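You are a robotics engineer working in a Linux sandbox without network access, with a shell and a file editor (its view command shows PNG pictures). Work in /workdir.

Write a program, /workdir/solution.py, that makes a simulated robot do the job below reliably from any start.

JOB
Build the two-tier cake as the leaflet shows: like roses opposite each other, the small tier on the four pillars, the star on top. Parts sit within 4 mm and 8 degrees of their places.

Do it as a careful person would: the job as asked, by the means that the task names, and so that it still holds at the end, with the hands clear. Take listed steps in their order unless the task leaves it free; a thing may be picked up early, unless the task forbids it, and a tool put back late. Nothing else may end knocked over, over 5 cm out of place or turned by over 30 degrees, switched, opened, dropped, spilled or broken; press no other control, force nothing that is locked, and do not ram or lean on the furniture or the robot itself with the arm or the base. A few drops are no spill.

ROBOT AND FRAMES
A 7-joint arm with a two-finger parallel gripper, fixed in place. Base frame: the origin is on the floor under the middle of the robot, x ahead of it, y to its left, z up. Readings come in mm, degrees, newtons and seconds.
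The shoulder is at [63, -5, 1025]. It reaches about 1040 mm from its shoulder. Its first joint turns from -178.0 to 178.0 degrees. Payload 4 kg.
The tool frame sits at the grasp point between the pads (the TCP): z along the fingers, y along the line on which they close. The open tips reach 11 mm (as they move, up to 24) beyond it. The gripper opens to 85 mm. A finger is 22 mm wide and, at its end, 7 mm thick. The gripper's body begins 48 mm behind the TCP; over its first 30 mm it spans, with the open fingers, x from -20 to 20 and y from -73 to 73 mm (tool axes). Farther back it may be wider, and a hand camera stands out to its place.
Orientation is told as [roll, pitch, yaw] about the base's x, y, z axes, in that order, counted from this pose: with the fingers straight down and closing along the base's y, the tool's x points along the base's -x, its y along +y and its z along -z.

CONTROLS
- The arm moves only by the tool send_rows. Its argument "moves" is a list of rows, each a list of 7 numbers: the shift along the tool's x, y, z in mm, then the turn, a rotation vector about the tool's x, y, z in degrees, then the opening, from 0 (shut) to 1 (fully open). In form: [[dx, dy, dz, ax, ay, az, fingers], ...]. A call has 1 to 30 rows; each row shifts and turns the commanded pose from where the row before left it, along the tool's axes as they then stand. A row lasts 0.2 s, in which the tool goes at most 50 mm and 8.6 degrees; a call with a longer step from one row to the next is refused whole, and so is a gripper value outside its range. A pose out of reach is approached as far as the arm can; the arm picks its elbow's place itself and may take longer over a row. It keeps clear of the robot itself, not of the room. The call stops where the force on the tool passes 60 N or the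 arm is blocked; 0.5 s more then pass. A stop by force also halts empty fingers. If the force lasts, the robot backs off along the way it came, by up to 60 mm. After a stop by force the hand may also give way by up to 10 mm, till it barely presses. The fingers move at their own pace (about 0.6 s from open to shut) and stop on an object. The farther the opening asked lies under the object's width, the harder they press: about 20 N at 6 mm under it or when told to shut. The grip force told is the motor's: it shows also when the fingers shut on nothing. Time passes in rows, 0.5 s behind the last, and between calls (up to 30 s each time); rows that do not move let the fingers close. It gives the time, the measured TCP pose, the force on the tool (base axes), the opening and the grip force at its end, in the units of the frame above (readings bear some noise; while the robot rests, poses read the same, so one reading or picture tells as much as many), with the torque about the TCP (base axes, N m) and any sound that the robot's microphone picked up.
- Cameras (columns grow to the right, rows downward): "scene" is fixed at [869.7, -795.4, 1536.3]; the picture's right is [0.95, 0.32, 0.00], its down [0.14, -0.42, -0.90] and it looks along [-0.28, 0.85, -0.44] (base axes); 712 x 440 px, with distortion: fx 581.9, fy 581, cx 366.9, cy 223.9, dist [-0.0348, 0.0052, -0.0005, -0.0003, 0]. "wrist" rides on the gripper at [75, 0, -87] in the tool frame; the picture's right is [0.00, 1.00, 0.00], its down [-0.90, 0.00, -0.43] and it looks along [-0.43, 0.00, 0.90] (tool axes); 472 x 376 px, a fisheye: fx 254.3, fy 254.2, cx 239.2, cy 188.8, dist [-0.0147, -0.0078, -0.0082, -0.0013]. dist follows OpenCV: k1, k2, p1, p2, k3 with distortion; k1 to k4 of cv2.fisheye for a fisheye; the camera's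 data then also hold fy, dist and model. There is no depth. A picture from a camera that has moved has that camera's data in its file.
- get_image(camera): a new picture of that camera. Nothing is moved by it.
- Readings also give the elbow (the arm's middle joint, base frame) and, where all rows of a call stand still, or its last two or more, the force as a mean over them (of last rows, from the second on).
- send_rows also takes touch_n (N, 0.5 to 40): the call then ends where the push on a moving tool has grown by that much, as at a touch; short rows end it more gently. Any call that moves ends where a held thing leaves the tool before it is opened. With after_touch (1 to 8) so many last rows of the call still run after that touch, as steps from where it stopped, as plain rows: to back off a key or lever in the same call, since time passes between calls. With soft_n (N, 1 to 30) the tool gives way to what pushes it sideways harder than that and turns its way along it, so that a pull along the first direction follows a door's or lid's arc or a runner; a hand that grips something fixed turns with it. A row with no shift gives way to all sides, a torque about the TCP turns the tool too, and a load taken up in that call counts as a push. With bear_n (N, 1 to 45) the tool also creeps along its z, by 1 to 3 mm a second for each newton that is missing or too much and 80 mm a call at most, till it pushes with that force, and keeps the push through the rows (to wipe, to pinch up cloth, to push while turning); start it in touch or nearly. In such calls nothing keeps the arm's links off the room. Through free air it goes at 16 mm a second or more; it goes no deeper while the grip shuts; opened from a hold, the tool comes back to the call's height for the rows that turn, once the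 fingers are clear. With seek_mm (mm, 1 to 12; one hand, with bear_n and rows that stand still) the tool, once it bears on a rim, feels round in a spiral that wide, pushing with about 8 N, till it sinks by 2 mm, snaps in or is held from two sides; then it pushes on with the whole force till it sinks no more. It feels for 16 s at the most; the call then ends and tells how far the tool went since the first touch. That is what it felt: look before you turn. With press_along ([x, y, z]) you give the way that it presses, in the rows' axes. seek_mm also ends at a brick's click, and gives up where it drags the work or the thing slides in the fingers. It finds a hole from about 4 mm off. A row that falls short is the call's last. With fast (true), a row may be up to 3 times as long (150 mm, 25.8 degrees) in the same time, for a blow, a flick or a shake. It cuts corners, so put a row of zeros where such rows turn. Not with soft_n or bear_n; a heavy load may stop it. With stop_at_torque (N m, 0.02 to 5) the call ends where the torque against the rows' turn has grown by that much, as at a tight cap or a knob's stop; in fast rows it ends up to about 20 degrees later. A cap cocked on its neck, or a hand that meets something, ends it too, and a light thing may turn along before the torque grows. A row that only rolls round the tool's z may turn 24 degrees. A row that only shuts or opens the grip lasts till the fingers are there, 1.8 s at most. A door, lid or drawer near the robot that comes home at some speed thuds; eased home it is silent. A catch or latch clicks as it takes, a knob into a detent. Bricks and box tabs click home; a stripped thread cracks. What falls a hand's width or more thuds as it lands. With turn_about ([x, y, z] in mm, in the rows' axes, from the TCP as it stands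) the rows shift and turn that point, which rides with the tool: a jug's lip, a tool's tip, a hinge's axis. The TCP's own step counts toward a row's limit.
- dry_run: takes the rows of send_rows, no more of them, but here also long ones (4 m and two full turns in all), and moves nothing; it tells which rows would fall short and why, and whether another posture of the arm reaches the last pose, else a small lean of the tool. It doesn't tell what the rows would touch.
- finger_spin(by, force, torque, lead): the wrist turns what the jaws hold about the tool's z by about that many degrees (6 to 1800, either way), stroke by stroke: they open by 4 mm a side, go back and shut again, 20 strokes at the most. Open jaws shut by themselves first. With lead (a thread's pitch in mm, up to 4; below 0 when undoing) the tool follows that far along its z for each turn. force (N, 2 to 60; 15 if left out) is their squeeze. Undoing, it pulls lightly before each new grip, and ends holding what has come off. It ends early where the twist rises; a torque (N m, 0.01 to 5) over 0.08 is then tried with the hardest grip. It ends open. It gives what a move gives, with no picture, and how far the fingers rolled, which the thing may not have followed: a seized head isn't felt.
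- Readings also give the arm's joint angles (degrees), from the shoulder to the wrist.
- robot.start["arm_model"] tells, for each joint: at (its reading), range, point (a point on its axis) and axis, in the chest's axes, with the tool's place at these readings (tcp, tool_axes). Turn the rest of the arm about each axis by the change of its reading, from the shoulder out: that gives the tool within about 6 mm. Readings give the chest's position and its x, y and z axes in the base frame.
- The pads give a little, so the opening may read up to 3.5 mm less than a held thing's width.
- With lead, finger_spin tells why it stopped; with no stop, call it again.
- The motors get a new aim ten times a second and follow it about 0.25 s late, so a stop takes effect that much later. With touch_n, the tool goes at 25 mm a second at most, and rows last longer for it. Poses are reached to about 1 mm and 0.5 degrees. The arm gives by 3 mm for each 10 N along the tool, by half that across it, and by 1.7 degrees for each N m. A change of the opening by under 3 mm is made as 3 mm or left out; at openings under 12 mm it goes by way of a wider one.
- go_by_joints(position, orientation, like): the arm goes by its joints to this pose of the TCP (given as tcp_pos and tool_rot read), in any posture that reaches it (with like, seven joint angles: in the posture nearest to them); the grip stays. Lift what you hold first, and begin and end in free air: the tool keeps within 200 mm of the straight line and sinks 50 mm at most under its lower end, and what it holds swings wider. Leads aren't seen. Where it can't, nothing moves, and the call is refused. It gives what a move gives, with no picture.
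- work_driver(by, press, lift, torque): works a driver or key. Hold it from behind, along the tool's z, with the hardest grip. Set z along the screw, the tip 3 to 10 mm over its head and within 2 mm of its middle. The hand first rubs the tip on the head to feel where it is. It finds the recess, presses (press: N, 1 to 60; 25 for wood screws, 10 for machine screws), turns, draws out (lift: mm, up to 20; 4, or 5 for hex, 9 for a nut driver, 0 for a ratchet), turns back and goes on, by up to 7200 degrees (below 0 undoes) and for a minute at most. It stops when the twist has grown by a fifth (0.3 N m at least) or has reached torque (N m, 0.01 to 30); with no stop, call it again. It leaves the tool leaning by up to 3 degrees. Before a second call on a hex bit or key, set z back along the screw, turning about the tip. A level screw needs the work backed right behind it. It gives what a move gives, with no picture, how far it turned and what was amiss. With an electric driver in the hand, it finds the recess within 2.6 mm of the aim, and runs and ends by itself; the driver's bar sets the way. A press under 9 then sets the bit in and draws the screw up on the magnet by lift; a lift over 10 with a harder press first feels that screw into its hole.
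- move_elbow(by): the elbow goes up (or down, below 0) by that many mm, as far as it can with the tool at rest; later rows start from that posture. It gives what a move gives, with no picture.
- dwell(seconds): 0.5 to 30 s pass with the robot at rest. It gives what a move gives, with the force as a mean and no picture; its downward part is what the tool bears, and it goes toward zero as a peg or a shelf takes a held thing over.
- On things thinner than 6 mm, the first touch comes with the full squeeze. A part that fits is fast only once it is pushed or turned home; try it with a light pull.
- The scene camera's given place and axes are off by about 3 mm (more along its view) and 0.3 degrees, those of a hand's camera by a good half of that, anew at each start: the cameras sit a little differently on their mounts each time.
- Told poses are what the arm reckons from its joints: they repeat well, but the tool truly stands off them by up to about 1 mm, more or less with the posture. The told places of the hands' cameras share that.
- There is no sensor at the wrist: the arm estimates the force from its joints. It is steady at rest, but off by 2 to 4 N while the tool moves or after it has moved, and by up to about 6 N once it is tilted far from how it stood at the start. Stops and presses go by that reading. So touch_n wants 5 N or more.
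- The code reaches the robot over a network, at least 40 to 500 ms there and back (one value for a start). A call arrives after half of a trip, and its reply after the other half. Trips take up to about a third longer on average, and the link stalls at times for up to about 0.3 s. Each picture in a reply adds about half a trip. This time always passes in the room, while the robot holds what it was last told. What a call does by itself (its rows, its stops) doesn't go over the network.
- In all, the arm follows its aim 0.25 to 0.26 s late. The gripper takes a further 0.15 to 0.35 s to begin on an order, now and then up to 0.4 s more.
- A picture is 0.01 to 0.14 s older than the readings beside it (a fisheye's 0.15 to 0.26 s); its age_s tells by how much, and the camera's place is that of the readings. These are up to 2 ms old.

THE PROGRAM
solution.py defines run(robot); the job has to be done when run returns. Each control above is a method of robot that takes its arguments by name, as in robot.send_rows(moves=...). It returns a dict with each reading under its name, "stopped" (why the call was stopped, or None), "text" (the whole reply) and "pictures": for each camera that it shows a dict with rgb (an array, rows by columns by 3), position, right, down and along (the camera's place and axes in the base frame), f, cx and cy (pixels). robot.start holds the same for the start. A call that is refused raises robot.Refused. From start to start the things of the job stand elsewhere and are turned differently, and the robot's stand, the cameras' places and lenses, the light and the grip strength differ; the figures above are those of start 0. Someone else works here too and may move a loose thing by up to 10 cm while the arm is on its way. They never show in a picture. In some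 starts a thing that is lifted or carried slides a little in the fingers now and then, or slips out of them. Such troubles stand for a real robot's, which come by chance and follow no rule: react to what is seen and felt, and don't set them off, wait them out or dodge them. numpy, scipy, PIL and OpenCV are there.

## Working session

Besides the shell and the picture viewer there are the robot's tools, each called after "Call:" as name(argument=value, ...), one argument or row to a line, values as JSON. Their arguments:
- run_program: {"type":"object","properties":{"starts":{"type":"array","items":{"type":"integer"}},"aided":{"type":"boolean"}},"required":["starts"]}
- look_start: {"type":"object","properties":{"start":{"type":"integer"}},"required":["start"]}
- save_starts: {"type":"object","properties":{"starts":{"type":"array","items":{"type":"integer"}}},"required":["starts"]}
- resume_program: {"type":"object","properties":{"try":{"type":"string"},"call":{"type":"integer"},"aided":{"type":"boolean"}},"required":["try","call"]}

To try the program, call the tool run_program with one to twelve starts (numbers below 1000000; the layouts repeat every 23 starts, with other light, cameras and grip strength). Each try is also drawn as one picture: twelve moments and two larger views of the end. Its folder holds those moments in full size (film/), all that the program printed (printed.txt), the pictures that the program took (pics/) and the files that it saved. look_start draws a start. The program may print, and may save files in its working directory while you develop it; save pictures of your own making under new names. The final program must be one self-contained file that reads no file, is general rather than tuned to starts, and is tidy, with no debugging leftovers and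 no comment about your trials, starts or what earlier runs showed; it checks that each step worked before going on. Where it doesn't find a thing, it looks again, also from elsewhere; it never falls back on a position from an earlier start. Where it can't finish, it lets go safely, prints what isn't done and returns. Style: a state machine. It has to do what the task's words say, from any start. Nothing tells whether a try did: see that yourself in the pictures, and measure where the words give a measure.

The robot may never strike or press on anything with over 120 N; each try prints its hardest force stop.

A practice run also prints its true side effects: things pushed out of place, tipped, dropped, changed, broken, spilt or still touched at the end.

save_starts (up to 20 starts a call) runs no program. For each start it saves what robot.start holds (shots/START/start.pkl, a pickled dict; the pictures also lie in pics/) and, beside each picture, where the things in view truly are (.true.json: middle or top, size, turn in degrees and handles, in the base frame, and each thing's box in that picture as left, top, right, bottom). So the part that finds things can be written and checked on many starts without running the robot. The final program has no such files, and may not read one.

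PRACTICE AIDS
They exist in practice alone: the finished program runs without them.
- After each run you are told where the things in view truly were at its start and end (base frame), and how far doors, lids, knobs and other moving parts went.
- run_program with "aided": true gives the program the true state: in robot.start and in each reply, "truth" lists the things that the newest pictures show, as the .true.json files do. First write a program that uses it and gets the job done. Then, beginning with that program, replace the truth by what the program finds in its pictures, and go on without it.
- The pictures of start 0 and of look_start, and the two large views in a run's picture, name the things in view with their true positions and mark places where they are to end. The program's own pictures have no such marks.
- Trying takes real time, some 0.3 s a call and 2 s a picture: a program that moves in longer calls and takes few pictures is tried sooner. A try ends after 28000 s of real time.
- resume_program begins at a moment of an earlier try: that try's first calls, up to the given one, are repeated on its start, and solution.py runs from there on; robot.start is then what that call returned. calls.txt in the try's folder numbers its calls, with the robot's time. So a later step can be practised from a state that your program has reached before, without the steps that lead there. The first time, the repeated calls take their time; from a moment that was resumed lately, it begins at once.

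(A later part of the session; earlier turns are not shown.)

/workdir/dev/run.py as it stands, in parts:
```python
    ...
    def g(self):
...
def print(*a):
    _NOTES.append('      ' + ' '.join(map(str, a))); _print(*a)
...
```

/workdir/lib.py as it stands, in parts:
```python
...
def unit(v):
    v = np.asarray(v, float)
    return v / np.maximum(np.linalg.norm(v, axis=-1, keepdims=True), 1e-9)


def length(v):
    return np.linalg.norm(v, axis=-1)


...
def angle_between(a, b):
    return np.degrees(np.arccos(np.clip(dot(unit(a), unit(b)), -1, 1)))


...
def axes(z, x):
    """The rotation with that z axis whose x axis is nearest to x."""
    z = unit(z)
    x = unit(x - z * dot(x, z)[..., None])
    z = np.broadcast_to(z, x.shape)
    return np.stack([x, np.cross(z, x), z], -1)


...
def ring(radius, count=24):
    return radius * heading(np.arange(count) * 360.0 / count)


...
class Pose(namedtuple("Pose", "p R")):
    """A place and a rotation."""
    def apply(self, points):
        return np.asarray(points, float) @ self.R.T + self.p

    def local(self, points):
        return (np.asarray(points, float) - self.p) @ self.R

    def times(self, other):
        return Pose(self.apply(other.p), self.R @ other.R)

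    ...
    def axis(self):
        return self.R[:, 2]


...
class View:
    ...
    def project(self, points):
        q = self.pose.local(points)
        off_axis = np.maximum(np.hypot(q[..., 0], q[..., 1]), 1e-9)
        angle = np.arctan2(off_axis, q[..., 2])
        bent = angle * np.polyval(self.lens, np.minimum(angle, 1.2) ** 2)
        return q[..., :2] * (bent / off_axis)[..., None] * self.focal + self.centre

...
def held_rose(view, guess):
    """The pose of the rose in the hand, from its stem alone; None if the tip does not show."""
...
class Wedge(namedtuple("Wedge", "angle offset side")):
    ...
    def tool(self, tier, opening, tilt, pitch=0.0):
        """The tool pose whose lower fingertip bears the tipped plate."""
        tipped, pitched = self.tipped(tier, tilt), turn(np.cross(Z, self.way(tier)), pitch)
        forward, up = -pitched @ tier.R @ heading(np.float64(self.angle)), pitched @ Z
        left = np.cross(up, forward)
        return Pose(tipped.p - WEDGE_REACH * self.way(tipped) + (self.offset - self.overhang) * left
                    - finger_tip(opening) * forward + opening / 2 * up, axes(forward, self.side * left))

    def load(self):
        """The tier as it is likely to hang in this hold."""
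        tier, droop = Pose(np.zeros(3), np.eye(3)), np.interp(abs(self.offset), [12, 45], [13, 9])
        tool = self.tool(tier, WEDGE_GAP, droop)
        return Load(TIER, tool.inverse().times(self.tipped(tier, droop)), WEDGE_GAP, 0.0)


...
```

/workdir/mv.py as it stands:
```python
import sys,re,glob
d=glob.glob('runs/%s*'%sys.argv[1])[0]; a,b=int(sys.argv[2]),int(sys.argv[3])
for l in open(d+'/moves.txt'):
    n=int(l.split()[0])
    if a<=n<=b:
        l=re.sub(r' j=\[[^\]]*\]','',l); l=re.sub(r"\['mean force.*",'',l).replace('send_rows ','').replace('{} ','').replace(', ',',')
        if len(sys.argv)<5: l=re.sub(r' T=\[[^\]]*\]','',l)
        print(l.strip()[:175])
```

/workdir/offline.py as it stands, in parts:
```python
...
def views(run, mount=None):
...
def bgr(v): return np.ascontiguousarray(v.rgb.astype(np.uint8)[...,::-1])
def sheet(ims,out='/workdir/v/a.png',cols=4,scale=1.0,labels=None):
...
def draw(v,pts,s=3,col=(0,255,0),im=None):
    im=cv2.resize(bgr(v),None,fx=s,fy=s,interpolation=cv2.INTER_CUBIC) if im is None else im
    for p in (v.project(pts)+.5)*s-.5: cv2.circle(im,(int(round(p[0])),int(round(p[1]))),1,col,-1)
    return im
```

Call:
run_program(
  starts=[0,12,13,16,8,9,10,11],
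  aided=true,
)

```text
start 0: the program ran to its end; ended at 647 s after 406 calls; force stops 0; side effects: none; picture: runs/045_start0/film.png
truly, at the start (base frame, mm): large cake tier middle [472.0, 375.0, 891.0], turned -41.0 degrees; small cake tier middle [256.0, 503.0, 921.0], turned -45.0 degrees; cake pillar middle [559.0, 201.0, 920.0], turned -45.0 degrees; pink sugar rose middle [568.0, 54.0, 863.0], turned -121.0 degrees; cake pillar middle [595.0, 164.0, 920.0], turned -45.0 degrees; pink sugar rose middle [688.0, 231.0, 863.0], turned -135.0 degrees; cake pillar middle [682.0, 80.0, 920.0], turned -45.0 degrees; yellow sugar rose middle [714.0, 163.0, 863.0], turned 116.0 degrees; cake pillar middle [717.0, 42.0, 920.0], turned -45.0 degrees; yellow sugar rose middle [659.0, 16.0, 880.0], turned -45.0 degrees; star topper middle [638.0, 120.0, 904.0], turned -45.0 degrees
truly, at the end (base frame, mm): large cake tier middle [472.0, 375.0, 891.0], turned -41.0 degrees; small cake tier middle [471.0, 375.0, 1006.0], turned -41.0 degrees; cake pillar middle [468.0, 441.0, 927.0], turned -158.0 degrees; pink sugar rose middle [420.0, 316.0, 926.0], turned 153.0 degrees; cake pillar middle [538.0, 379.0, 927.0], turned 120.0 degrees; cake pillar middle [406.0, 371.0, 927.0], turned -46.0 degrees; cake pillar middle [476.0, 308.0, 927.0], turned 9.0 degrees; yellow sugar rose middle [531.0, 323.0, 926.0], turned -6.0 degrees; star topper middle [472.0, 375.0, 1034.0], turned -41.0 degrees
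   call 127 stopped in row 11: the force on the tool changed by as much as was ask [] [-2.6, -0.5, -0.9]
   call 128 stopped in row 2: the force on the tool changed by as much as was aske [] [-2.6, -2.1, -1.2]
   call 129 stopped in row 3: the force on the tool changed by as much as was aske [] [-1.7, -1.6, -0.1]
   call 130 stopped in row 7: the force on the tool changed by as much as was aske [] [-3.6, -3.8, 1.8]
front pink rose: the part is not where it was
   call 242 stopped in row 15: the force on the tool changed by as much as was ask [] [-0.3, 0.2, 0.4]
   call 243 stopped in row 3: the force on the tool changed by as much as was aske [] [1.0, 0.3, 0.7]
   call 244 stopped in row 3: the force on the tool changed by as much as was aske [] [-0.1, -0.4, 0.3]
   call 245 stopped in row 3: the force on the tool changed by as much as was aske [] [1.6, 1.2, 0.9]
The cake is built.

start 12: the program ran to its end; ended at 619 s after 383 calls; force stops 0; side effects: none; picture: runs/045_start12/film.png
truly, at the start (base frame, mm): large cake tier middle [478.0, 390.0, 891.0], turned -44.0 degrees; small cake tier middle [256.0, 503.0, 921.0], turned -45.0 degrees; cake pillar middle [559.0, 201.0, 920.0], turned -45.0 degrees; pink sugar rose middle [754.0, 288.0, 863.0], turned 144.0 degrees; cake pillar middle [595.0, 164.0, 920.0], turned -45.0 degrees; pink sugar rose middle [687.0, -28.0, 863.0], turned 114.0 degrees; cake pillar middle [682.0, 80.0, 920.0], turned -45.0 degrees; yellow sugar rose middle [616.0, 6.0, 863.0], turned 4.0 degrees; cake pillar middle [717.0, 42.0, 920.0], turned -45.0 degrees; yellow sugar rose middle [808.0, 230.0, 859.0], turned 110.0 degrees; star topper middle [638.0, 120.0, 904.0], turned -45.0 degrees
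truly, at the end (base frame, mm): large cake tier middle [478.0, 390.0, 891.0], turned -44.0 degrees; small cake tier middle [256.0, 503.0, 921.0], turned -45.0 degrees; cake pillar middle [559.0, 201.0, 920.0], turned -45.0 degrees; pink sugar rose middle [532.0, 446.0, 926.0], turned -52.0 degrees; cake pillar middle [595.0, 164.0, 920.0], turned -45.0 degrees; pink sugar rose middle [741.0, 20.0, 859.0], turned 146.0 degrees; cake pillar middle [682.0, 80.0, 920.0], turned -45.0 degrees; yellow sugar rose middle [534.0, 337.0, 926.0], turned 132.0 degrees; cake pillar middle [717.0, 42.0, 920.0], turned -45.0 degrees; yellow sugar rose middle [421.0, 445.0, 926.0], turned 174.0 degrees; star topper middle [638.0, 120.0, 904.0], turned -45.0 degrees; fountain auger middle [733.0, -45.0, 928.0], turned -45.0 degrees; fountain column middle [797.0, 19.0, 930.0], turned -45.0 degrees
   call 5  ['out of reach, approached as far as the arm can: row 10 (row 10: joint 1 at its end (1 is at the shoulder); short by 5.0 mm and 0.0 degrees)'] [-2.0, -1.8, 1.2]
survey: the pictures of the large tier disagree
   call 269 stopped in row 7: the held thing left the tool; the commanded pose is  [] [-0.4, -0.2, -0.5]
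front pink rose: the part has left the fingers
front pink rose: the part can not be reached
front pink rose: the part can not be reached
front pink rose: the part can not be reached
front pink rose: the part can not be reached
front pink rose: the part can not be reached
front pink rose: the part can not be reached
front pink rose: the part can not be reached
front pink rose: the part can not be reached
Not done: front pink rose, back left pillar, back right pillar, front left pillar, front right pillar, small tier, star

start 13: the program ran to its end; ended at 624 s after 355 calls; force stops 0; side effects: none; picture: runs/045_start13/film.png
truly, at the start (base frame, mm): large cake tier middle [383.0, 329.0, 891.0], turned 142.0 degrees; small cake tier middle [185.0, 503.0, 921.0], turned -45.0 degrees; cake pillar middle [488.0, 201.0, 920.0], turned -45.0 degrees; pink sugar rose middle [634.0, 249.0, 863.0], turned 108.0 degrees; cake pillar middle [525.0, 164.0, 920.0], turned -45.0 degrees; pink sugar rose middle [549.0, 205.0, 863.0], turned -109.0 degrees; cake pillar middle [611.0, 80.0, 920.0], turned -45.0 degrees; yellow sugar rose middle [459.0, 85.0, 863.0], turned -146.0 degrees; cake pillar middle [646.0, 42.0, 920.0], turned -45.0 degrees; yellow sugar rose middle [588.0, 16.0, 880.0], turned -45.0 degrees; star topper middle [567.0, 120.0, 904.0], turned -45.0 degrees
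truly, at the end (base frame, mm): large cake tier middle [383.0, 329.0, 891.0], turned 142.0 degrees; small cake tier middle [383.0, 330.0, 1006.0], turned -38.0 degrees; cake pillar middle [375.0, 394.0, 927.0], turned -11.0 degrees; pink sugar rose middle [335.0, 267.0, 926.0], turned -147.0 degrees; cake pillar middle [449.0, 336.0, 927.0], turned -26.0 degrees; cake pillar middle [317.0, 320.0, 927.0], turned 79.0 degrees; yellow sugar rose middle [322.0, 376.0, 926.0], turned -113.0 degrees; cake pillar middle [391.0, 263.0, 927.0], turned -67.0 degrees; yellow sugar rose middle [444.0, 280.0, 926.0], turned -2.0 degrees; star topper middle [383.0, 330.0, 1034.0], turned -38.0 degrees; cake leaflet middle [627.0, 512.0, 983.0], turned -44.0 degrees
The cake is built.

start 16: the program ran to its end; ended at 612 s after 368 calls; force stops 0; side effects: none; picture: runs/045_start16/film.png
truly, at the start (base frame, mm): large cake tier middle [447.0, 332.0, 891.0], turned -42.0 degrees; small cake tier middle [221.0, 468.0, 921.0], turned -45.0 degrees; cake pillar middle [523.0, 165.0, 920.0], turned -45.0 degrees; pink sugar rose middle [569.0, -29.0, 863.0], turned -85.0 degrees; cake pillar middle [560.0, 129.0, 920.0], turned -45.0 degrees; pink sugar rose middle [812.0, 108.0, 863.0], turned -3.0 degrees; cake pillar middle [646.0, 45.0, 920.0], turned -45.0 degrees; yellow sugar rose middle [611.0, 134.0, 863.0], turned 32.0 degrees; cake pillar middle [682.0, 7.0, 920.0], turned -45.0 degrees; star topper middle [602.0, 84.0, 904.0], turned -45.0 degrees; fountain auger middle [698.0, -80.0, 928.0], turned -45.0 degrees
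truly, at the end (base frame, mm): large cake tier middle [447.0, 332.0, 891.0], turned -42.0 degrees; small cake tier middle [447.0, 332.0, 1006.0], turned -42.0 degrees; cake pillar middle [444.0, 399.0, 927.0], turned -15.0 degrees; pink sugar rose middle [499.0, 391.0, 926.0], turned -149.0 degrees; cake pillar middle [513.0, 336.0, 927.0], turned -16.0 degrees; pink sugar rose middle [395.0, 274.0, 926.0], turned -137.0 degrees; cake pillar middle [380.0, 329.0, 927.0], turned 71.0 degrees; cake pillar middle [450.0, 267.0, 927.0], turned -70.0 degrees; yellow sugar rose middle [389.0, 385.0, 926.0], turned -165.0 degrees; star topper middle [446.0, 332.0, 1034.0], turned -42.0 degrees
   call 75 stopped in row 13: the force on the tool changed by as much as was ask [] [-0.1, 4.1, -3.2]
The cake is built.

start 8: the program ran to its end; ended at 556 s after 395 calls; force stops 0; side effects: none; picture: runs/045_start8/film.png
truly, at the start (base frame, mm): large cake tier middle [412.0, 223.0, 891.0], turned -135.0 degrees; small cake tier middle [221.0, 397.0, 921.0], turned -45.0 degrees; cake pillar middle [523.0, 95.0, 920.0], turned -45.0 degrees; pink sugar rose middle [496.0, 37.0, 880.0], turned -45.0 degrees; cake pillar middle [560.0, 58.0, 920.0], turned -45.0 degrees; pink sugar rose middle [654.0, -142.0, 864.0], turned -90.0 degrees; cake pillar middle [646.0, -26.0, 920.0], turned -45.0 degrees; yellow sugar rose middle [589.0, 140.0, 863.0], turned 81.0 degrees; cake pillar middle [682.0, -64.0, 920.0], turned -45.0 degrees; yellow sugar rose middle [687.0, 92.0, 863.0], turned 43.0 degrees; star topper middle [602.0, 14.0, 904.0], turned -45.0 degrees; fountain auger middle [699.0, -151.0, 928.0], turned -45.0 degrees; fountain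 column middle [762.0, -87.0, 930.0], turned -45.0 degrees; cake leaflet middle [678.0, 398.0, 983.0], turned -49.0 degrees
truly, at the end (base frame, mm): large cake tier middle [412.0, 223.0, 891.0], turned -135.0 degrees; small cake tier middle [221.0, 397.0, 921.0], turned -45.0 degrees; cake pillar middle [523.0, 95.0, 920.0], turned -45.0 degrees; pink sugar rose middle [466.0, 278.0, 926.0], turned -17.0 degrees; cake pillar middle [560.0, 58.0, 920.0], turned -45.0 degrees; pink sugar rose middle [326.0, 211.0, 956.0], turned -10.0 degrees; cake pillar middle [646.0, -26.0, 920.0], turned -45.0 degrees; yellow sugar rose middle [356.0, 278.0, 926.0], turned 29.0 degrees; cake pillar middle [682.0, -64.0, 920.0], turned -45.0 degrees; yellow sugar rose middle [467.0, 168.0, 926.0], turned 171.0 degrees; star topper middle [602.0, 14.0, 904.0], turned -45.0 degrees; cake leaflet middle [678.0, 398.0, 983.0], turned -49.0 degrees
   call 199 stopped in row 16: the force on the tool changed by as much as was ask [] [1.6, 1.8, 2.0]
front pink rose: the part is not in its hole
front pink rose: the part is not where it was
front pink rose: the part is not where it was
front pink rose: the part has moved
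front pink rose: the part has moved
front pink rose: the part is not where it was
front pink rose: the part is not where it was
front pink rose: the part is not where it was
front pink rose: the part is not where it was
Not done: front pink rose, back left pillar, back right pillar, front left pillar, front right pillar, small tier, star

start 9: the program ran to its end; ended at 644 s after 393 calls; force stops 0; side effects: none; picture: runs/045_start9/film.png
truly, at the start (base frame, mm): large cake tier middle [376.0, 343.0, 891.0], turned -51.0 degrees; small cake tier middle [150.0, 468.0, 921.0], turned -45.0 degrees; cake pillar middle [453.0, 165.0, 920.0], turned -45.0 degrees; pink sugar rose middle [532.0, -60.0, 863.0], turned -69.0 degrees; cake pillar middle [489.0, 129.0, 920.0], turned -45.0 degrees; pink sugar rose middle [612.0, 263.0, 863.0], turned -56.0 degrees; cake pillar middle [576.0, 45.0, 920.0], turned -45.0 degrees; yellow sugar rose middle [531.0, 212.0, 863.0], turned 54.0 degrees; cake pillar middle [611.0, 7.0, 920.0], turned -45.0 degrees; yellow sugar rose middle [685.0, 76.0, 859.0], turned -4.0 degrees; star topper middle [532.0, 84.0, 904.0], turned -45.0 degrees; fountain auger middle [627.0, -80.0, 928.0], turned -45.0 degrees; fountain column middle [691.0, -16.0, 930.0], turned -45.0 degrees; fountain basin middle [774.0, -142.0, 868.0], turned -45.0 degrees
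truly, at the end (base frame, mm): large cake tier middle [376.0, 343.0, 891.0], turned -51.0 degrees; small cake tier middle [377.0, 342.0, 1006.0], turned -51.0 degrees; cake pillar middle [383.0, 409.0, 927.0], turned -27.0 degrees; pink sugar rose middle [315.0, 294.0, 926.0], turned -156.0 degrees; cake pillar middle [442.0, 336.0, 927.0], turned -15.0 degrees; pink sugar rose middle [436.0, 393.0, 926.0], turned -164.0 degrees; cake pillar middle [310.0, 349.0, 927.0], turned 66.0 degrees; yellow sugar rose middle [327.0, 404.0, 926.0], turned -138.0 degrees; cake pillar middle [369.0, 277.0, 927.0], turned -79.0 degrees; yellow sugar rose middle [425.0, 283.0, 926.0], turned -47.0 degrees; star topper middle [378.0, 342.0, 1034.0], turned -50.0 degrees; cake leaflet middle [575.0, 508.0, 983.0], turned -43.0 degrees
   call 244 stopped in row 22: the force on the tool changed by as much as was ask [] [-1.5, 1.8, -0.6]
The cake is built.

start 10: the program ran to its end; ended at 643 s after 406 calls; force stops 0; side effects: none; picture: runs/045_start10/film.png
truly, at the start (base frame, mm): large cake tier middle [343.0, 456.0, 891.0], turned -44.0 degrees; small cake tier middle [115.0, 574.0, 921.0], turned -45.0 degrees; cake pillar middle [417.0, 271.0, 920.0], turned -45.0 degrees; pink sugar rose middle [531.0, 368.0, 863.0], turned -31.0 degrees; cake pillar middle [454.0, 235.0, 920.0], turned -45.0 degrees; pink sugar rose middle [504.0, 256.0, 863.0], turned 99.0 degrees; cake pillar middle [540.0, 151.0, 920.0], turned -45.0 degrees; yellow sugar rose middle [658.0, 231.0, 863.0], turned 135.0 degrees; cake pillar middle [576.0, 113.0, 920.0], turned -45.0 degrees; yellow sugar rose middle [547.0, 7.0, 863.0], turned -34.0 degrees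; star topper middle [496.0, 191.0, 904.0], turned -45.0 degrees; fountain auger middle [592.0, 26.0, 928.0], turned -45.0 degrees; fountain column middle [656.0, 90.0, 930.0], turned -45.0 degrees; cake leaflet middle [558.0, 591.0, 983.0], turned -46.0 degrees
truly, at the end (base frame, mm): large cake tier middle [343.0, 456.0, 891.0], turned -44.0 degrees; small cake tier middle [342.0, 456.0, 1006.0], turned -44.0 degrees; cake pillar middle [409.0, 456.0, 927.0], turned -9.0 degrees; pink sugar rose middle [288.0, 400.0, 926.0], turned -100.0 degrees; cake pillar middle [276.0, 455.0, 927.0], turned 72.0 degrees; cake pillar middle [344.0, 389.0, 927.0], turned -71.0 degrees; yellow sugar rose middle [399.0, 401.0, 926.0], turned 87.0 degrees; star topper middle [343.0, 456.0, 1034.0], turned -44.0 degrees; cake leaflet middle [558.0, 591.0, 983.0], turned -46.0 degrees
   call 189 stopped in row 13: the force on the tool changed by as much as was ask [] [0.5, -1.4, -0.9]
   call 190 stopped in row 4: the force on the tool changed by as much as was aske [] [3.3, 0.5, -1.0]
   call 191 stopped in row 4: the force on the tool changed by as much as was aske [] [0.7, -1.8, -1.3]
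   call 192 stopped in row 4: the force on the tool changed by as much as was aske [] [-0.1, -0.9, -1.3]
   call 260 stopped in row 22: the force on the tool changed by as much as was ask [] [-0.4, 0.2, -0.5]
The cake is built.

start 11: the program ran to its end; ended at 906 s after 564 calls; force stops 0; side effects: none; picture: runs/045_start11/film.png
truly, at the start (base frame, mm): large cake tier middle [285.0, 339.0, 891.0], turned -43.0 degrees; small cake tier middle [79.0, 468.0, 921.0], turned -45.0 degrees; cake pillar middle [382.0, 165.0, 920.0], turned -45.0 degrees; pink sugar rose middle [508.0, -72.0, 874.0], turned -15.0 degrees; cake pillar middle [419.0, 129.0, 920.0], turned -45.0 degrees; pink sugar rose middle [457.0, 255.0, 863.0], turned 60.0 degrees; cake pillar middle [505.0, 45.0, 920.0], turned -45.0 degrees; yellow sugar rose middle [440.0, 23.0, 880.0], turned -45.0 degrees; cake pillar middle [540.0, 7.0, 920.0], turned -45.0 degrees; yellow sugar rose middle [531.0, 180.0, 863.0], turned -3.0 degrees; star topper middle [461.0, 84.0, 904.0], turned -45.0 degrees; fountain auger middle [556.0, -80.0, 928.0], turned -45.0 degrees; fountain column middle [620.0, -16.0, 930.0], turned -45.0 degrees
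truly, at the end (base frame, mm): large cake tier middle [285.0, 339.0, 891.0], turned -43.0 degrees; small cake tier middle [286.0, 339.0, 1006.0], turned -43.0 degrees; cake pillar middle [282.0, 405.0, 927.0], turned -16.0 degrees; pink sugar rose middle [231.0, 282.0, 926.0], turned -98.0 degrees; cake pillar middle [351.0, 341.0, 927.0], turned -10.0 degrees; pink sugar rose middle [338.0, 396.0, 926.0], turned -133.0 degrees; cake pillar middle [218.0, 337.0, 927.0], turned 75.0 degrees; yellow sugar rose middle [342.0, 286.0, 926.0], turned -3.0 degrees; cake pillar middle [287.0, 273.0, 927.0], turned -71.0 degrees; star topper middle [287.0, 339.0, 1034.0], turned -44.0 degrees; cake leaflet middle [474.0, 525.0, 983.0], turned -38.0 degrees
   call 75 stopped in row 15: the force on the tool changed by as much as was ask [] [-0.5, -0.4, -0.2]
   call 76 stopped in row 3: the force on the tool changed by as much as was aske [] [-1.0, -1.8, 0.8]
left yellow rose: the part has moved
left yellow rose: the part is not where it was
front pink rose: the part is not where it was
front pink rose: no such part is in sight
front pink rose: the part has moved
front pink rose: the part has moved
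   call 396 stopped in row 10: the force on the tool changed by as much as was ask [] [2.6, -0.9, 2.5]
The cake is built.
```

```bash
cd /workdir && cat sv.py; grep -n "front pink" -A0 runs/045_start8/notes.txt | head -3; sed -n 43,100p runs/045_start8/notes.txt | cut -c1-140
```

```text
# usage: sv.py run i j k-l ...  -> sheet of logged views
from offline import *
import sys
a=sys.argv[1:]; V=views(a[0]); idx=[]; kw=dict(cols=3,scale=1.0); cr=None
for s in a[1:]:
    if s.startswith('c='): kw['cols']=int(s[2:])
    elif s.startswith('s='): kw['scale']=float(s[2:])
    elif s.startswith('r='): cr=int(s[2:])
    elif '-' in s: x,y=map(int,s.split('-')); idx+=range(x,min(y+1,len(V)))
    else: idx.append(int(s))
ims=[bgr(V[i]) if cr is None else crop(V[i],V[i].tool.apply([5,0,45]),cr) for i in idx]
sheet(ims,labels=['%d %s'%(i,V[i].tag.split('/')[-1]) for i in idx],**kw)
37:front pink rose/choose c154 v39-39 cpu0 t237.7 
38:front pink rose/find c154 v39-42 cpu1 t249.3 [159.2 -72.5  21.3] tilt 60
39:front pink rose/pick c164 v42-43 cpu6 t266.3 hold [ 0.  0. 20.] ax [-1.0, 0.0, 0.0] w 25.6
front pink rose/pick c187 v46-47 cpu0 t306.6 hold [-3.  0. 19.] ax [0.47, 0.0, 0.88] w 26.0
      tilt 0.7 hole [-0.3 -0.  -0. ]
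         call 199 stopped in row 16: the force on the tool changed by as much as was ask [] [1.6, 1.8, 2.0]
      pushed 1 [1.6 1.8 2. ] -0.6
      depth 17.5
front pink rose/insert c195 v47-49 cpu1 t318.5 
      seated None
      seated again None
front pink rose/check c201 v49-53 cpu0 t337.6 
      front pink rose: the part is not in its hole
front pink rose/recover c212 v53-54 cpu0 t339.0 
front pink rose/choose c214 v54-54 cpu0 t339.0 
front pink rose/find c214 v54-61 cpu1 t362.5 
      front pink rose: the part is not where it was
front pink rose/recover c236 v61-62 cpu0 t364.0 
front pink rose/choose c238 v62-62 cpu0 t364.0 
front pink rose/find c238 v62-69 cpu1 t385.1 
      front pink rose: the part is not where it was
front pink rose/recover c260 v69-70 cpu0 t386.7 
front pink rose/choose c262 v70-70 cpu0 t386.7 
front pink rose/find c262 v70-77 cpu1 t407.4 [-332.7  -53.6   93.3] tilt 179
front pink rose/pick c284 v77-78 cpu11 t428.2 
      front pink rose: the part has moved
front pink rose/recover c289 v78-79 cpu0 t429.6 
front pink rose/choose c291 v79-79 cpu0 t429.6 
front pink rose/find c291 v79-82 cpu1 t443.6 [-333.4  -53.4   92.9] tilt 179
front pink rose/pick c301 v82-83 cpu12 t464.9 
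      front pink rose: the part has moved
front pink rose/recover c305 v83-84 cpu0 t469.6 
front pink rose/choose c309 v84-84 cpu0 t469.6 
front pink rose/find c309 v84-87 cpu0 t482.5 
      front pink rose: the part is not where it was
front pink rose/recover c319 v87-88 cpu0 t484.0 
front pink rose/choose c321 v88-88 cpu0 t484.0 
front pink rose/find c321 v88-95 cpu1 t504.5 
      front pink rose: the part is not where it was
front pink rose/recover c343 v95-96 cpu0 t506.0 
front pink rose/choose c345 v96-96 cpu0 t506.0 
front pink rose/find c345 v96-103 cpu2 t527.4 
      front pink rose: the part is not where it was
front pink rose/recover c367 v103-104 cpu0 t529.0 
front pink rose/choose c369 v104-104 cpu0 t529.0 
front pink rose/find c369 v104-111 cpu2 t550.7 
      front pink rose: the part is not where it was
front pink rose/recover c391 v111-112 cpu0 t552.3 
front pink rose/choose c393 v112-112 cpu0 t552.3 
      Not done: front pink rose, back left pillar, back right pillar, front left pillar, front right pillar, small tier, star
front pink rose/finish c393 v112-112 cpu0 t556.4 
```

```bash
cd /workdir && python3 sv.py 045_start8 46-52 74 c=4 s=0.8; python3 mv.py 045_start8 192 203
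```

```text
192 n=10 {'touch_n': 8} t=301.6 p=[663.0,95.9,873.8] r=[0.8,60.9,113.8] F=[-2.2,-0.1,-1.7] w=37.6 g=0.0 None ["joints allow a turn about the tool's z of: [110.0,-310.0]"]
193 n=1 t=303.8 p=[663.0,96.1,873.9] r=[0.7,60.9,113.8] F=[-2.1,0.0,-1.8] w=26.0 g=21.5 None
194 n=1 t=304.6 p=[663.0,96.1,873.9] r=[0.7,60.9,113.8] F=[-2.1,0.0,-1.8] w=26.0 g=20.6 None
195 n=7 t=306.6 p=[662.1,96.1,919.1] r=[0.7,60.9,113.7] F=[-2.4,0.2,-2.5] w=26.0 g=21.9 None ["joints allow a turn about the tool's z of: [120.0,-300.0]"]
197 n=22 t=312.6 p=[361.1,161.9,1006.7] r=[0.0,-28.2,125.7] F=[0.5,1.5,-0.6] w=25.6 g=20.5 None ["joints allow a turn about the tool's z of: [160.0,-230.0]"]
199 n=16 {'touch_n': 5} t=317.0 p=[363.4,156.7,971.0] r=[0.0,-28.2,125.7] F=[1.6,1.8,2.0] w=24.9 g=19.1 stopped in row 16: the force on the tool changed by as much as was aske
201 n=1 t=318.5 p=[363.5,156.9,969.8] r=[0.0,-28.3,125.7] F=[1.3,1.6,-0.1] w=36.9 g=0.2 None
203 n=6 t=320.5 p=[376.3,139.6,1010.0] r=[0.0,-28.2,125.7] F=[0.7,1.3,-1.2] w=36.9 g=0.1 None ["joints allow a turn about the tool's z of: [170.0,-220.0]"]
```

View /workdir/v/a.png

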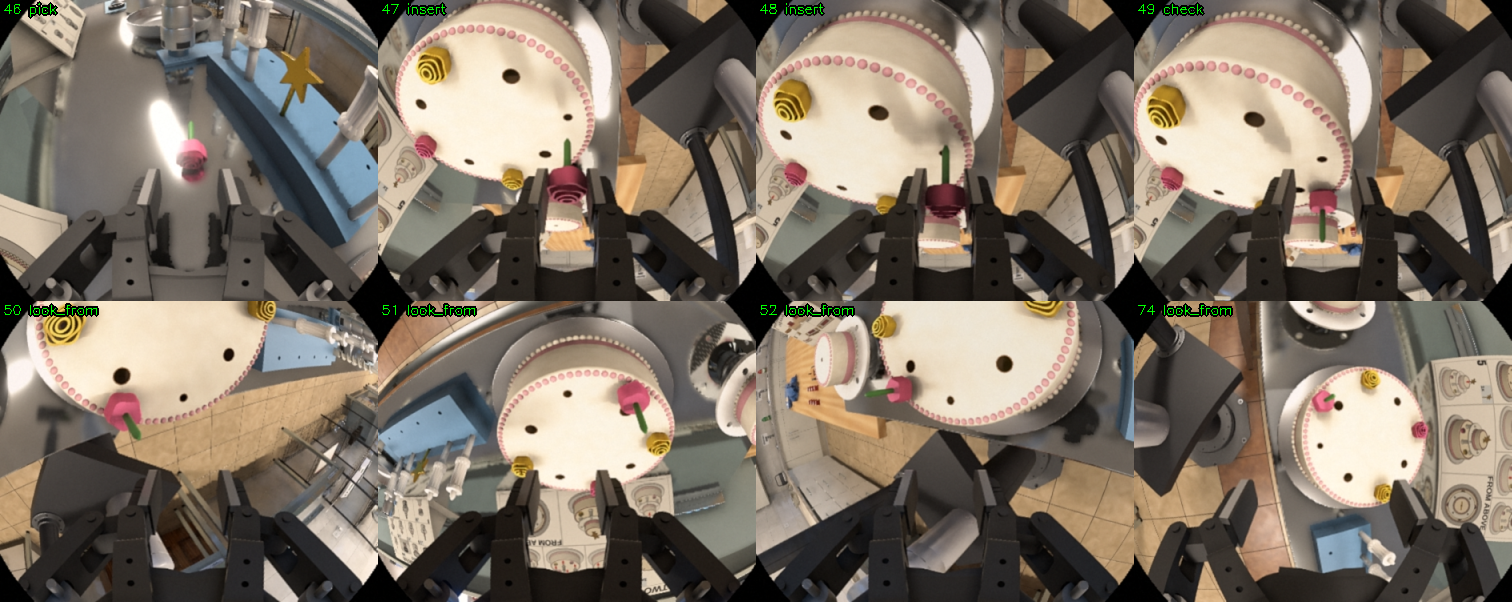

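```bash
cd /workdir && cat offline.py | head -70; cat t31.py
```

```text
import pickle, glob, json, numpy as np, cv2
import lib
from lib import *
np.set_printoptions(precision=1, suppress=True, linewidth=200)
def views(run, mount=None):
    if not run.startswith('runs'): run=(glob.glob('/workdir/runs/%s_*'%run)+glob.glob('/workdir/runs/%s'%run))[0]
    L=sum([pickle.load(open(f,'rb')) for f in sorted(glob.glob(run+'/views*.pkl'))],[]); out=[]
    for n,d in enumerate(L):
        v=View.__new__(View); v.rgb=d['rgb'].astype(np.float32); v.told=Pose(*d['told']); v.tool=Pose(*d['tool']); v.opening=d['opening']
        v.focal,v.centre,v.lens=d['focal'],d['centre'],d['lens']; v.mount=d['mount'] if mount is None else mount; v.tag=d['tag']; v.tints={}; v.n=n; v.call=d['call']; v.last=d['last']; v.hold=d.get('hold') and Pose(*d['hold']); v.step=d.get('step')
        t=d['truth']; v.truth=t['things'] if isinstance(t,dict) else t
        out.append(v)
    return out
def bgr(v): return np.ascontiguousarray(v.rgb.astype(np.uint8)[...,::-1])
def sheet(ims,out='/workdir/v/a.png',cols=4,scale=1.0,labels=None):
    ims=[cv2.resize(i,None,fx=scale,fy=scale,interpolation=cv2.INTER_CUBIC if scale>1 else cv2.INTER_AREA) for i in ims]
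    ims=[i if i.ndim==3 else cv2.cvtColor(i,cv2.COLOR_GRAY2BGR) for i in ims]
    if labels:
        for i,l in zip(ims,labels): cv2.putText(i,str(l),(3,13),0,.45,(0,0,0),3); cv2.putText(i,str(l),(3,13),0,.45,(0,255,0),1)
    h=max(i.shape[0] for i in ims); w=max(i.shape[1] for i in ims)
    ims=[cv2.copyMakeBorder(i,0,h-i.shape[0],0,w-i.shape[1],0) for i in ims]
    while len(ims)%cols: ims.append(np.zeros_like(ims[0]))
    cv2.imwrite(out,np.vstack([np.hstack(ims[i:i+cols]) for i in range(0,len(ims),cols)]))
def crop(v,pt,r=40,im=None):
    c=v.project(np.array(pt,float)) if len(pt)==3 else pt
    return cv2.getRectSubPix(bgr(v) if im is None else im,(2*r+1,2*r+1),(round(float(c[0])),round(float(c[1]))))
def picview(path, mount, opening):
    """A view from a saved picture and its json."""
    d=json.load(open(path[:-4]+'.json')); d['rgb']=cv2.imread(path)[...,::-1]
    v=View(d,None,opening,np.array(mount,float))
    cam=Pose(np.array([75.,0,-87]),np.column_stack([[0,1,0],unit([-.9,0,-.43]),unit([-.43,0,.9])]))
    V0=views('012')[0]; cam=V0.tool.inverse().times(V0.told)
    v.tool=v.told.times(cam.inverse()); return v
def draw(v,pts,s=3,col=(0,255,0),im=None):
    im=cv2.resize(bgr(v),None,fx=s,fy=s,interpolation=cv2.INTER_CUBIC) if im is None else im
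    for p in (v.project(pts)+.5)*s-.5: cv2.circle(im,(int(round(p[0])),int(round(p[1]))),1,col,-1)
    return im
from offline import *
import sys
ims=[];lab=[]
for a in sys.argv[1:]:
    run,ids=a.split(':'); V=views(run)
    for i in map(int,ids.split(',')):
        v=V[i]; k={'rose':ROSE,'pillar':PILLAR,'star':STAR}[v.step.split()[-1]]; part=v.tool.times(v.hold); tip=part.apply(k.tip*Z)
        im=bgr(v); im=crop(v,part.apply((k.tip-12)*Z),48,im); ims.append(im); lab.append(run[4:]+' %d'%i)
sheet(ims,cols=4,scale=3,labels=lab)
```

```bash
cd /workdir && cat > t40.py <<'EOF'
from offline import *
import sys
ims=[];lab=[]
for a in sys.argv[1:]:
    run,ids=a.split(':'); V=views(run)
    for i in map(int,ids.split(',')):
        v=V[i]; g=v.tool.times(v.hold); r=held_rose(v,g)
        t=min([t for t in v.truth if 'rose' in t['name']],key=lambda t:length(np.array(t['middle'])-g.p))
        print(run,i,'truth',{k:t[k] for k in t if k not in('box','name')},'guess',g.p,g.axis.round(2).tolist())
        im=cv2.resize(bgr(v),None,fx=5,fy=5,interpolation=cv2.INTER_CUBIC)
        if r is not None:
            print('   fit',r.p,r.axis.round(2).tolist(),'tip',r.apply(40*Z),'mid',r.apply(15.5*Z),'local',v.tool.local(r.p))
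            im=draw(v,r.apply(np.outer(np.arange(10,41,5),Z)),5,(255,0,0),im)
            im=draw(v,r.apply(ring(13,24)+9.5*Z),5,(255,255,0),im)
        c=(v.project(g.apply(22*Z))+.5)*5
        ims.append(cv2.getRectSubPix(im,(360,560),(float(c[0]),float(c[1])))); lab.append(run[4:]+' %d'%i)
sheet(ims,cols=4,labels=lab)
EOF
python3 t40.py 045_start8:47,48,17,18
```

```text
Traceback (most recent call last):
  File "/workdir/t40.py", line 8, in <module>
    t=min([t for t in v.truth if 'rose' in t['name']],key=lambda t:length(np.array(t['middle'])-g.p))
  File "/workdir/t40.py", line 8, in <lambda>
    t=min([t for t in v.truth if 'rose' in t['name']],key=lambda t:length(np.array(t['middle'])-g.p))
                                                                                   ~^^^^^^^^^^
KeyError: 'middle'
```

View /workdir/v/a.png

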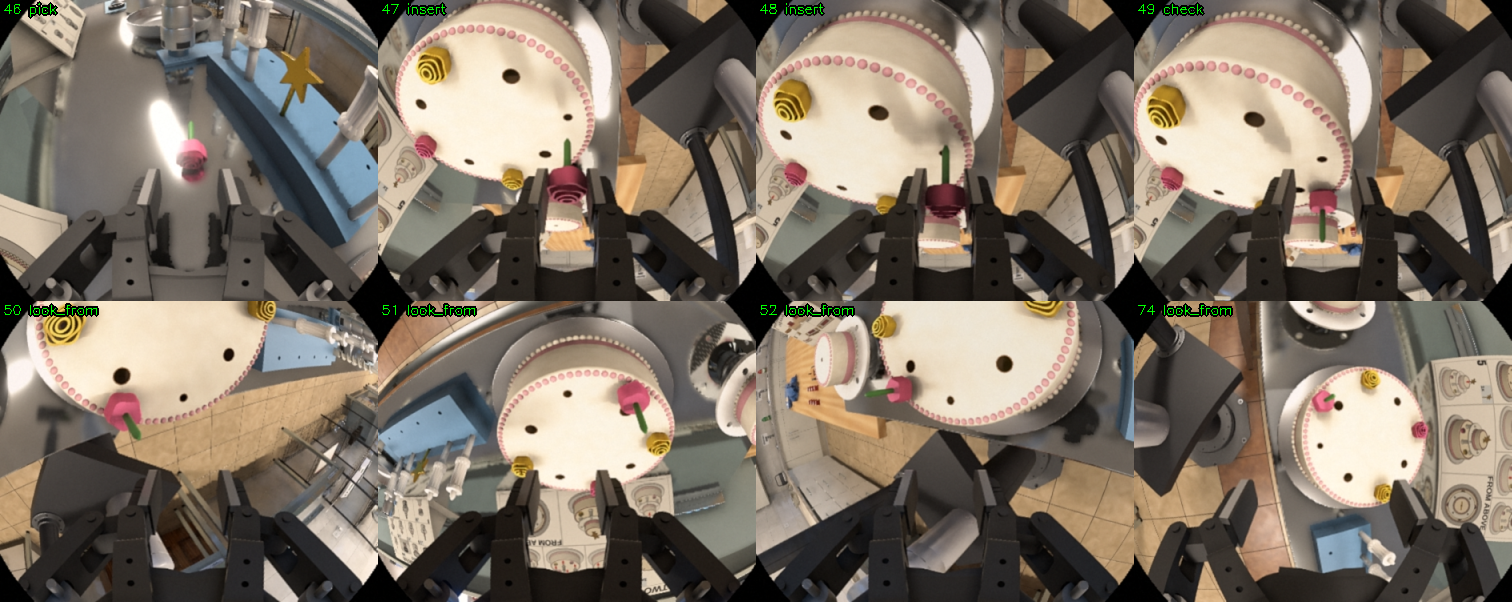

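```bash
cd /workdir && python3 -c "
from offline import *
V=views('045_start8'); print([t for t in V[47].truth if 'rose' in t['name']][0]); print([(v.n,v.step) for v in V if v.tag.endswith('insert')])"; cat t23.py
```

```text
{'name': 'pink sugar rose', 'centre': [466.0, 279.0, 926.0], 'size': [26.0, 26.0, 49.0], 'yaw': -17.0, 'tilt': 0, 'foot_top_z': [902.0, 951.0]}
[(14, 'back pink rose'), (15, 'back pink rose'), (25, 'left yellow rose'), (26, 'left yellow rose'), (36, 'right yellow rose'), (37, 'right yellow rose'), (47, 'front pink rose'), (48, 'front pink rose')]
from offline import *
import sys
MID={'rose':15.5,'pillar':41,'star':23}
for d in sorted(glob.glob('runs/%s_*'%sys.argv[1])):
    V=views(d); last=None
    for v in V:
        if v.hold is None or 'tier' in v.step or not v.tag.endswith('insert'): continue
        k=v.step.split()[-1]; part=v.tool.times(v.hold); c=part.p+MID[k]*part.axis
        ts=[t for t in v.truth if k in t['name']]
        t=min(ts,key=lambda t:length(t['centre']-c))
        print(d[-7:],v.n,v.step[:14].ljust(14),'err in part frame',part.R.T@(t['centre']-c),'tilt',t.get('tilt'),'assumed %.0f'%angle_between(part.axis,-Z),'w',v.opening,'g',v.last['grip_force'])
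```

```bash
cd /workdir && sed -i "s/t\['middle'\]/t['centre']/; s/{k:t\[k\] for k in t if k not in('box','name')}/t['centre'],t['tilt']/" t40.py && python3 t40.py 045_start8:47,48,36,37
```

```text
045_start8 47 truth [356.0, 170.0, 977.0] 1 guess [354.3 171.  991. ] [-0.0, 0.0, -1.0]
   fit [354.4 170.7 990.6] [0.01, 0.01, -1.0] tip [354.8 171.  950.6] mid [354.5 170.8 975.1] local [-2.6  0.1 19.2]
045_start8 48 truth [359.0, 163.0, 952.0] 12 guess [356.7 166.  955.2] [-0.0, 0.0, -1.0]
   fit [355.5 168.  963.5] [0.08, -0.15, -0.99] tip [358.8 162.1 924.1] mid [356.8 165.7 948.3] local [-8.9 -0.2 12.8]
045_start8 36 truth [468.0, 173.0, 977.0] 2 guess [467.8 172.8 991.2] [-0.0, -0.0, -1.0]
   fit [467.8 173.1 991.6] [0.01, -0.02, -1.0] tip [468.  172.3 951.6] mid [467.9 172.8 976.1] local [-3.4 -0.  18.8]
045_start8 37 truth [468.0, 169.0, 938.0] 2 guess [467.3 168.5 951.8] [-0.0, -0.0, -1.0]
   fit [468.  169.6 953.5] [-0.06, 0.42, -0.9] tip [465.7 186.5 917.3] mid [467.1 176.1 939.5] local [-4.6 -0.8 18. ]
```

View /workdir/v/a.png

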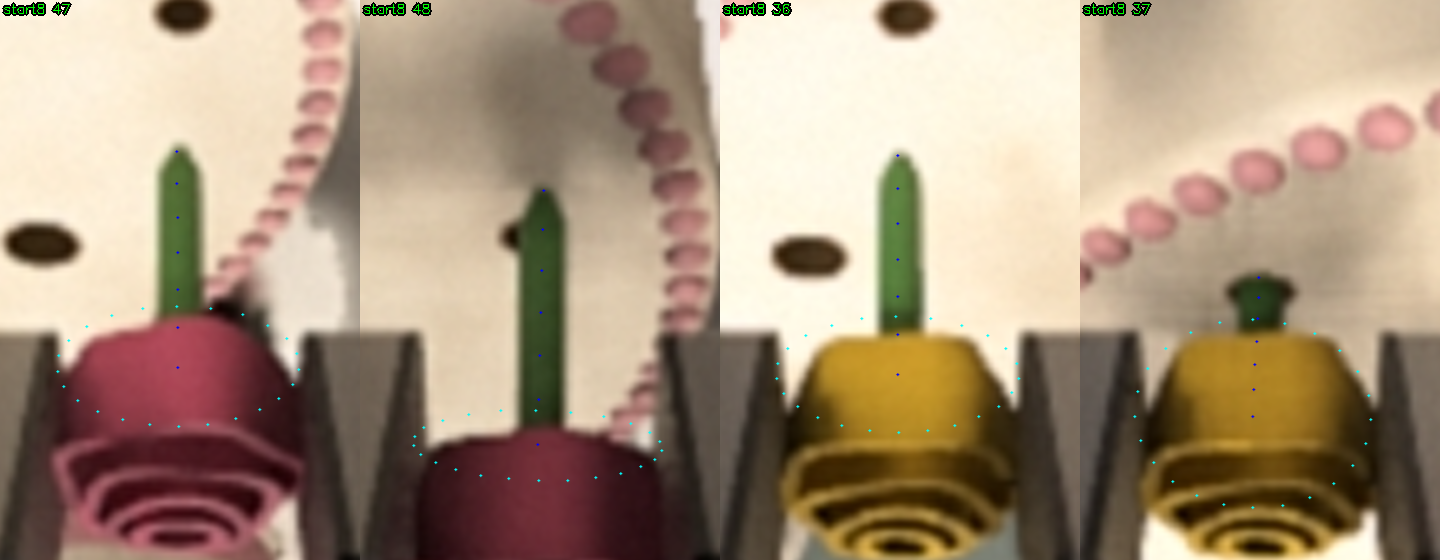

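```bash
cd /workdir && cat > t41.py <<'EOF'
from offline import *
import sys
for d in sorted(glob.glob('runs/%s_*'%sys.argv[1])):
    V=views(d); J=pickle.load(open(d+'/job.pkl','rb')); cake=Pose(*J['cake']); print(d,'cake z %.1f'%cake.p[2])
    ins=[v for v in V if v.hold is not None and 'rose' in v.step and v.tag.endswith('insert')]
    for v,w in zip(ins,ins[1:]):
        if w.n!=v.n+1 or w.tool.p[2]>v.tool.p[2]-15: continue
        g=v.tool.times(v.hold); r=held_rose(v,g)
        tr=lambda v:min([t for t in v.truth if 'rose' in t['name']],key=lambda t:length(np.array(t['centre'])-v.tool.apply(v.hold.apply(15*Z))))
        t,u=tr(v),tr(w); los=unit(v.eye-r.apply(40*Z)); F=axes(los,Z)
        e=t['centre']-r.apply(15.5*Z); e0=t['centre']-g.apply(15.5*Z)
        slide=np.array(u['centre'])-t['centre']-(w.tool.p-v.tool.p)
        print('  ',v.n,v.step[:11].ljust(11),'slant %2.0f el %2.0f'%(angle_between(v.hold.axis,Z),90-angle_between(los,Z)),'err(up,side,los)',e@F,'guess',e0@F,'tilt',t['tilt'],'fit %.0f'%angle_between(r.axis,-Z),'after: slide',slide,u['tilt'],'g',v.last['grip_force'])
EOF
python3 t41.py 045
```

```text
runs/045_start0 cake z 931.9
   19 back pink r slant 36 el 33 err(up,side,los) [0.4 1.2 2.7] guess [1.2 1.2 2.9] tilt 1 fit 1 after: slide [0.  0.8 0.3] 1 g 19.7
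   30 left yellow slant 28 el 40 err(up,side,los) [ 0.4  2.2 -2.3] guess [-0.1  2.  -2.1] tilt 1 fit 1 after: slide [ 1.  -1.1 -0.3] 8 g 19.4
   37 right yello slant 20 el 48 err(up,side,los) [-0.7  1.5  1. ] guess [-1.7  1.   1.2] tilt 2 fit 2 after: slide [-0.6  0.1 -0.2] 2 g 19.0
   57 front pink  slant 28 el 42 err(up,side,los) [ 0.2  1.8 -4.9] guess [-1.1  2.3 -5.5] tilt 2 fit 1 after: slide [ 0.6 -2.  -0.2] 7 g 18.8
runs/045_start10 cake z 932.2
   18 back pink r slant 36 el 33 err(up,side,los) [ 1.  -0.3  0.1] guess [ 0.1 -0.1  0.1] tilt 2 fit 1 after: slide [ 0.7 -0.4 -0.3] 2 g 29.1
   29 left yellow slant 20 el 46 err(up,side,los) [ 0.9 -0.4  0.1] guess [0.2 0.  0.7] tilt 1 fit 3 after: slide [ 0.7 -0.  -0. ] 1 g 28.9
   49 right yello slant 20 el 45 err(up,side,los) [0.4 0.2 1.3] guess [2.3 0.8 1.5] tilt 1 fit 1 after: slide [ 1.   0.8 -0.9] 6 g 29.4
   61 front pink  slant 20 el 43 err(up,side,los) [-0.5  0.1 -2.8] guess [-1.3  0.3 -2. ] tilt 0 fit 0 after: slide [ 0.9 -0.5  0.5] 3 g 28.3
runs/045_start11 cake z 932.0
   18 back pink r slant 28 el 39 err(up,side,los) [1.  0.1 1.5] guess [1.  0.  1.4] tilt 0 fit 1 after: slide [-0.4 -0.  -0.6] 1 g 31.0
   42 left yellow slant 28 el 40 err(up,side,los) [ 0.8 -0.5 -0.1] guess [ 0.4 -0.2  0.4] tilt 4 fit 3 after: slide [-0.1 -0.3  0.1] 4 g 30.7
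   49 right yello slant 20 el 48 err(up,side,los) [-0.4  0.3  1. ] guess [-1.9 -0.3  1.3] tilt 3 fit 3 after: slide [0.3 0.3 0.6] 3 g 31.5
   106 front pink  slant 28 el 44 err(up,side,los) [ 0.8 -0.9 -5.5] guess [-1.1 -0.6 -6.6] tilt 3 fit 1 after: slide [ 0.  -0.5  0.1] 5 g 31.1
runs/045_start12 cake z 933.8
   30 back pink r slant 28 el 39 err(up,side,los) [-3.2 -0.2 -1. ] guess [-3.3 -0.6 -1. ] tilt 0 fit 0 after: slide [-0.3 -0.5  0.2] 2 g 26.9
   41 left yellow slant 28 el 39 err(up,side,los) [-3.   0.5  0.6] guess [-3.3  0.1  1. ] tilt 0 fit 2 after: slide [-0.7  0.2  0. ] 2 g 26.2
   56 right yello slant 28 el 39 err(up,side,los) [-2.5  0.1 -0.3] guess [-1.8  0.1 -0.3] tilt 1 fit 0 after: slide [-0.6 -0.9  0.1] 2 g 25.9
runs/045_start13 cake z 931.8
   19 back pink r slant 28 el 39 err(up,side,los) [-0.5  0.8  1.2] guess [-0.7  1.1  1.2] tilt 1 fit 0 after: slide [0.6 0.  0.7] 1 g 37.9
   30 left yellow slant 28 el 40 err(up,side,los) [0.5 0.3 1.5] guess [0.5 0.9 1.9] tilt 1 fit 2 after: slide [-0.5  0.5 -0.1] 1 g 37.4
   37 right yello slant 20 el 47 err(up,side,los) [-0.9  1.  -0.3] guess [-0.8  0.6 -0.1] tilt 2 fit 2 after: slide [0.1 0.7 0.6] 2 g 37.4
   48 front pink  slant 28 el 40 err(up,side,los) [0.5 0.8 0.7] guess [0.5 1.2 0.8] tilt 1 fit 1 after: slide [0.2 0.2 0.3] 1 g 36.8
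runs/045_start16 cake z 931.7
   18 back pink r slant 28 el 38 err(up,side,los) [0.2 0.5 2.5] guess [0.8 0.7 2.2] tilt 1 fit 2 after: slide [ 0.5  0.8 -0.2] 0 g 35.3
   29 left yellow slant 28 el 38 err(up,side,los) [ 0.1  0.7 -0.5] guess [ 1.3  0.5 -0.3] tilt 1 fit 0 after: slide [ 0.2  0.4 -0.5] 1 g 35.0
   40 right yello slant 28 el 38 err(up,side,los) [ 0.2 -0.2  0.4] guess [ 1.7 -0.2  0.5] tilt 2 fit 0 after: slide [-0.6  0.3  0. ] 1 g 35.6
   51 front pink  slant 28 el 39 err(up,side,los) [0.6 1.  0.4] guess [1.  0.7 0.3] tilt 2 fit 1 after: slide [ 0.3 -0.2 -0.3] 2 g 35.4
runs/045_start8 cake z 931.9
   14 back pink r slant 20 el 47 err(up,side,los) [ 0.6  0.2 -0.9] guess [ 1.2 -0.9 -0.5] tilt 3 fit 3 after: slide [ 0.3 -1.2 -0.9] 3 g 18.9
   25 left yellow slant 36 el 33 err(up,side,los) [-0.3 -0.5  0.2] guess [ 0.4 -0.5 -0.1] tilt 0 fit 1 after: slide [0.3 0.6 0.1] 0 g 21.1
   36 right yello slant 28 el 40 err(up,side,los) [ 0.8 -0.1  0.4] guess [ 1.1 -0.3  0.7] tilt 2 fit 1 after: slide [0.4 0.3 0.4] 2 g 21.9
   47 front pink  slant 28 el 40 err(up,side,los) [ 0.5 -0.7  2.4] guess [-0.1 -0.9  2.4] tilt 1 fit 1 after: slide [ 0.6 -2.  10.8] 12 g 20.5
runs/045_start9 cake z 931.9
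   19 back pink r slant 28 el 38 err(up,side,los) [0.2 0.1 0.8] guess [0.9 0.3 0.5] tilt 1 fit 2 after: slide [-0.3  0.3 -0.1] 1 g 40.2
   30 left yellow slant 28 el 39 err(up,side,los) [0.5 0.6 0.2] guess [0.2 0.7 0.7] tilt 2 fit 2 after: slide [ 0.5  0.8 -0.3] 2 g 40.5
   41 right yello slant 20 el 45 err(up,side,los) [0.2 0.2 1.1] guess [-0.3 -0.1  1. ] tilt 2 fit 1 after: slide [-0.1 -0.6 -0.1] 2 g 40.6
   52 front pink  slant 28 el 39 err(up,side,los) [ 1.   0.4 -2.8] guess [-0.2  0.3 -2.7] tilt 1 fit 1 after: slide [ 0.9 -1.3 -0.3] 2 g 39.3
```

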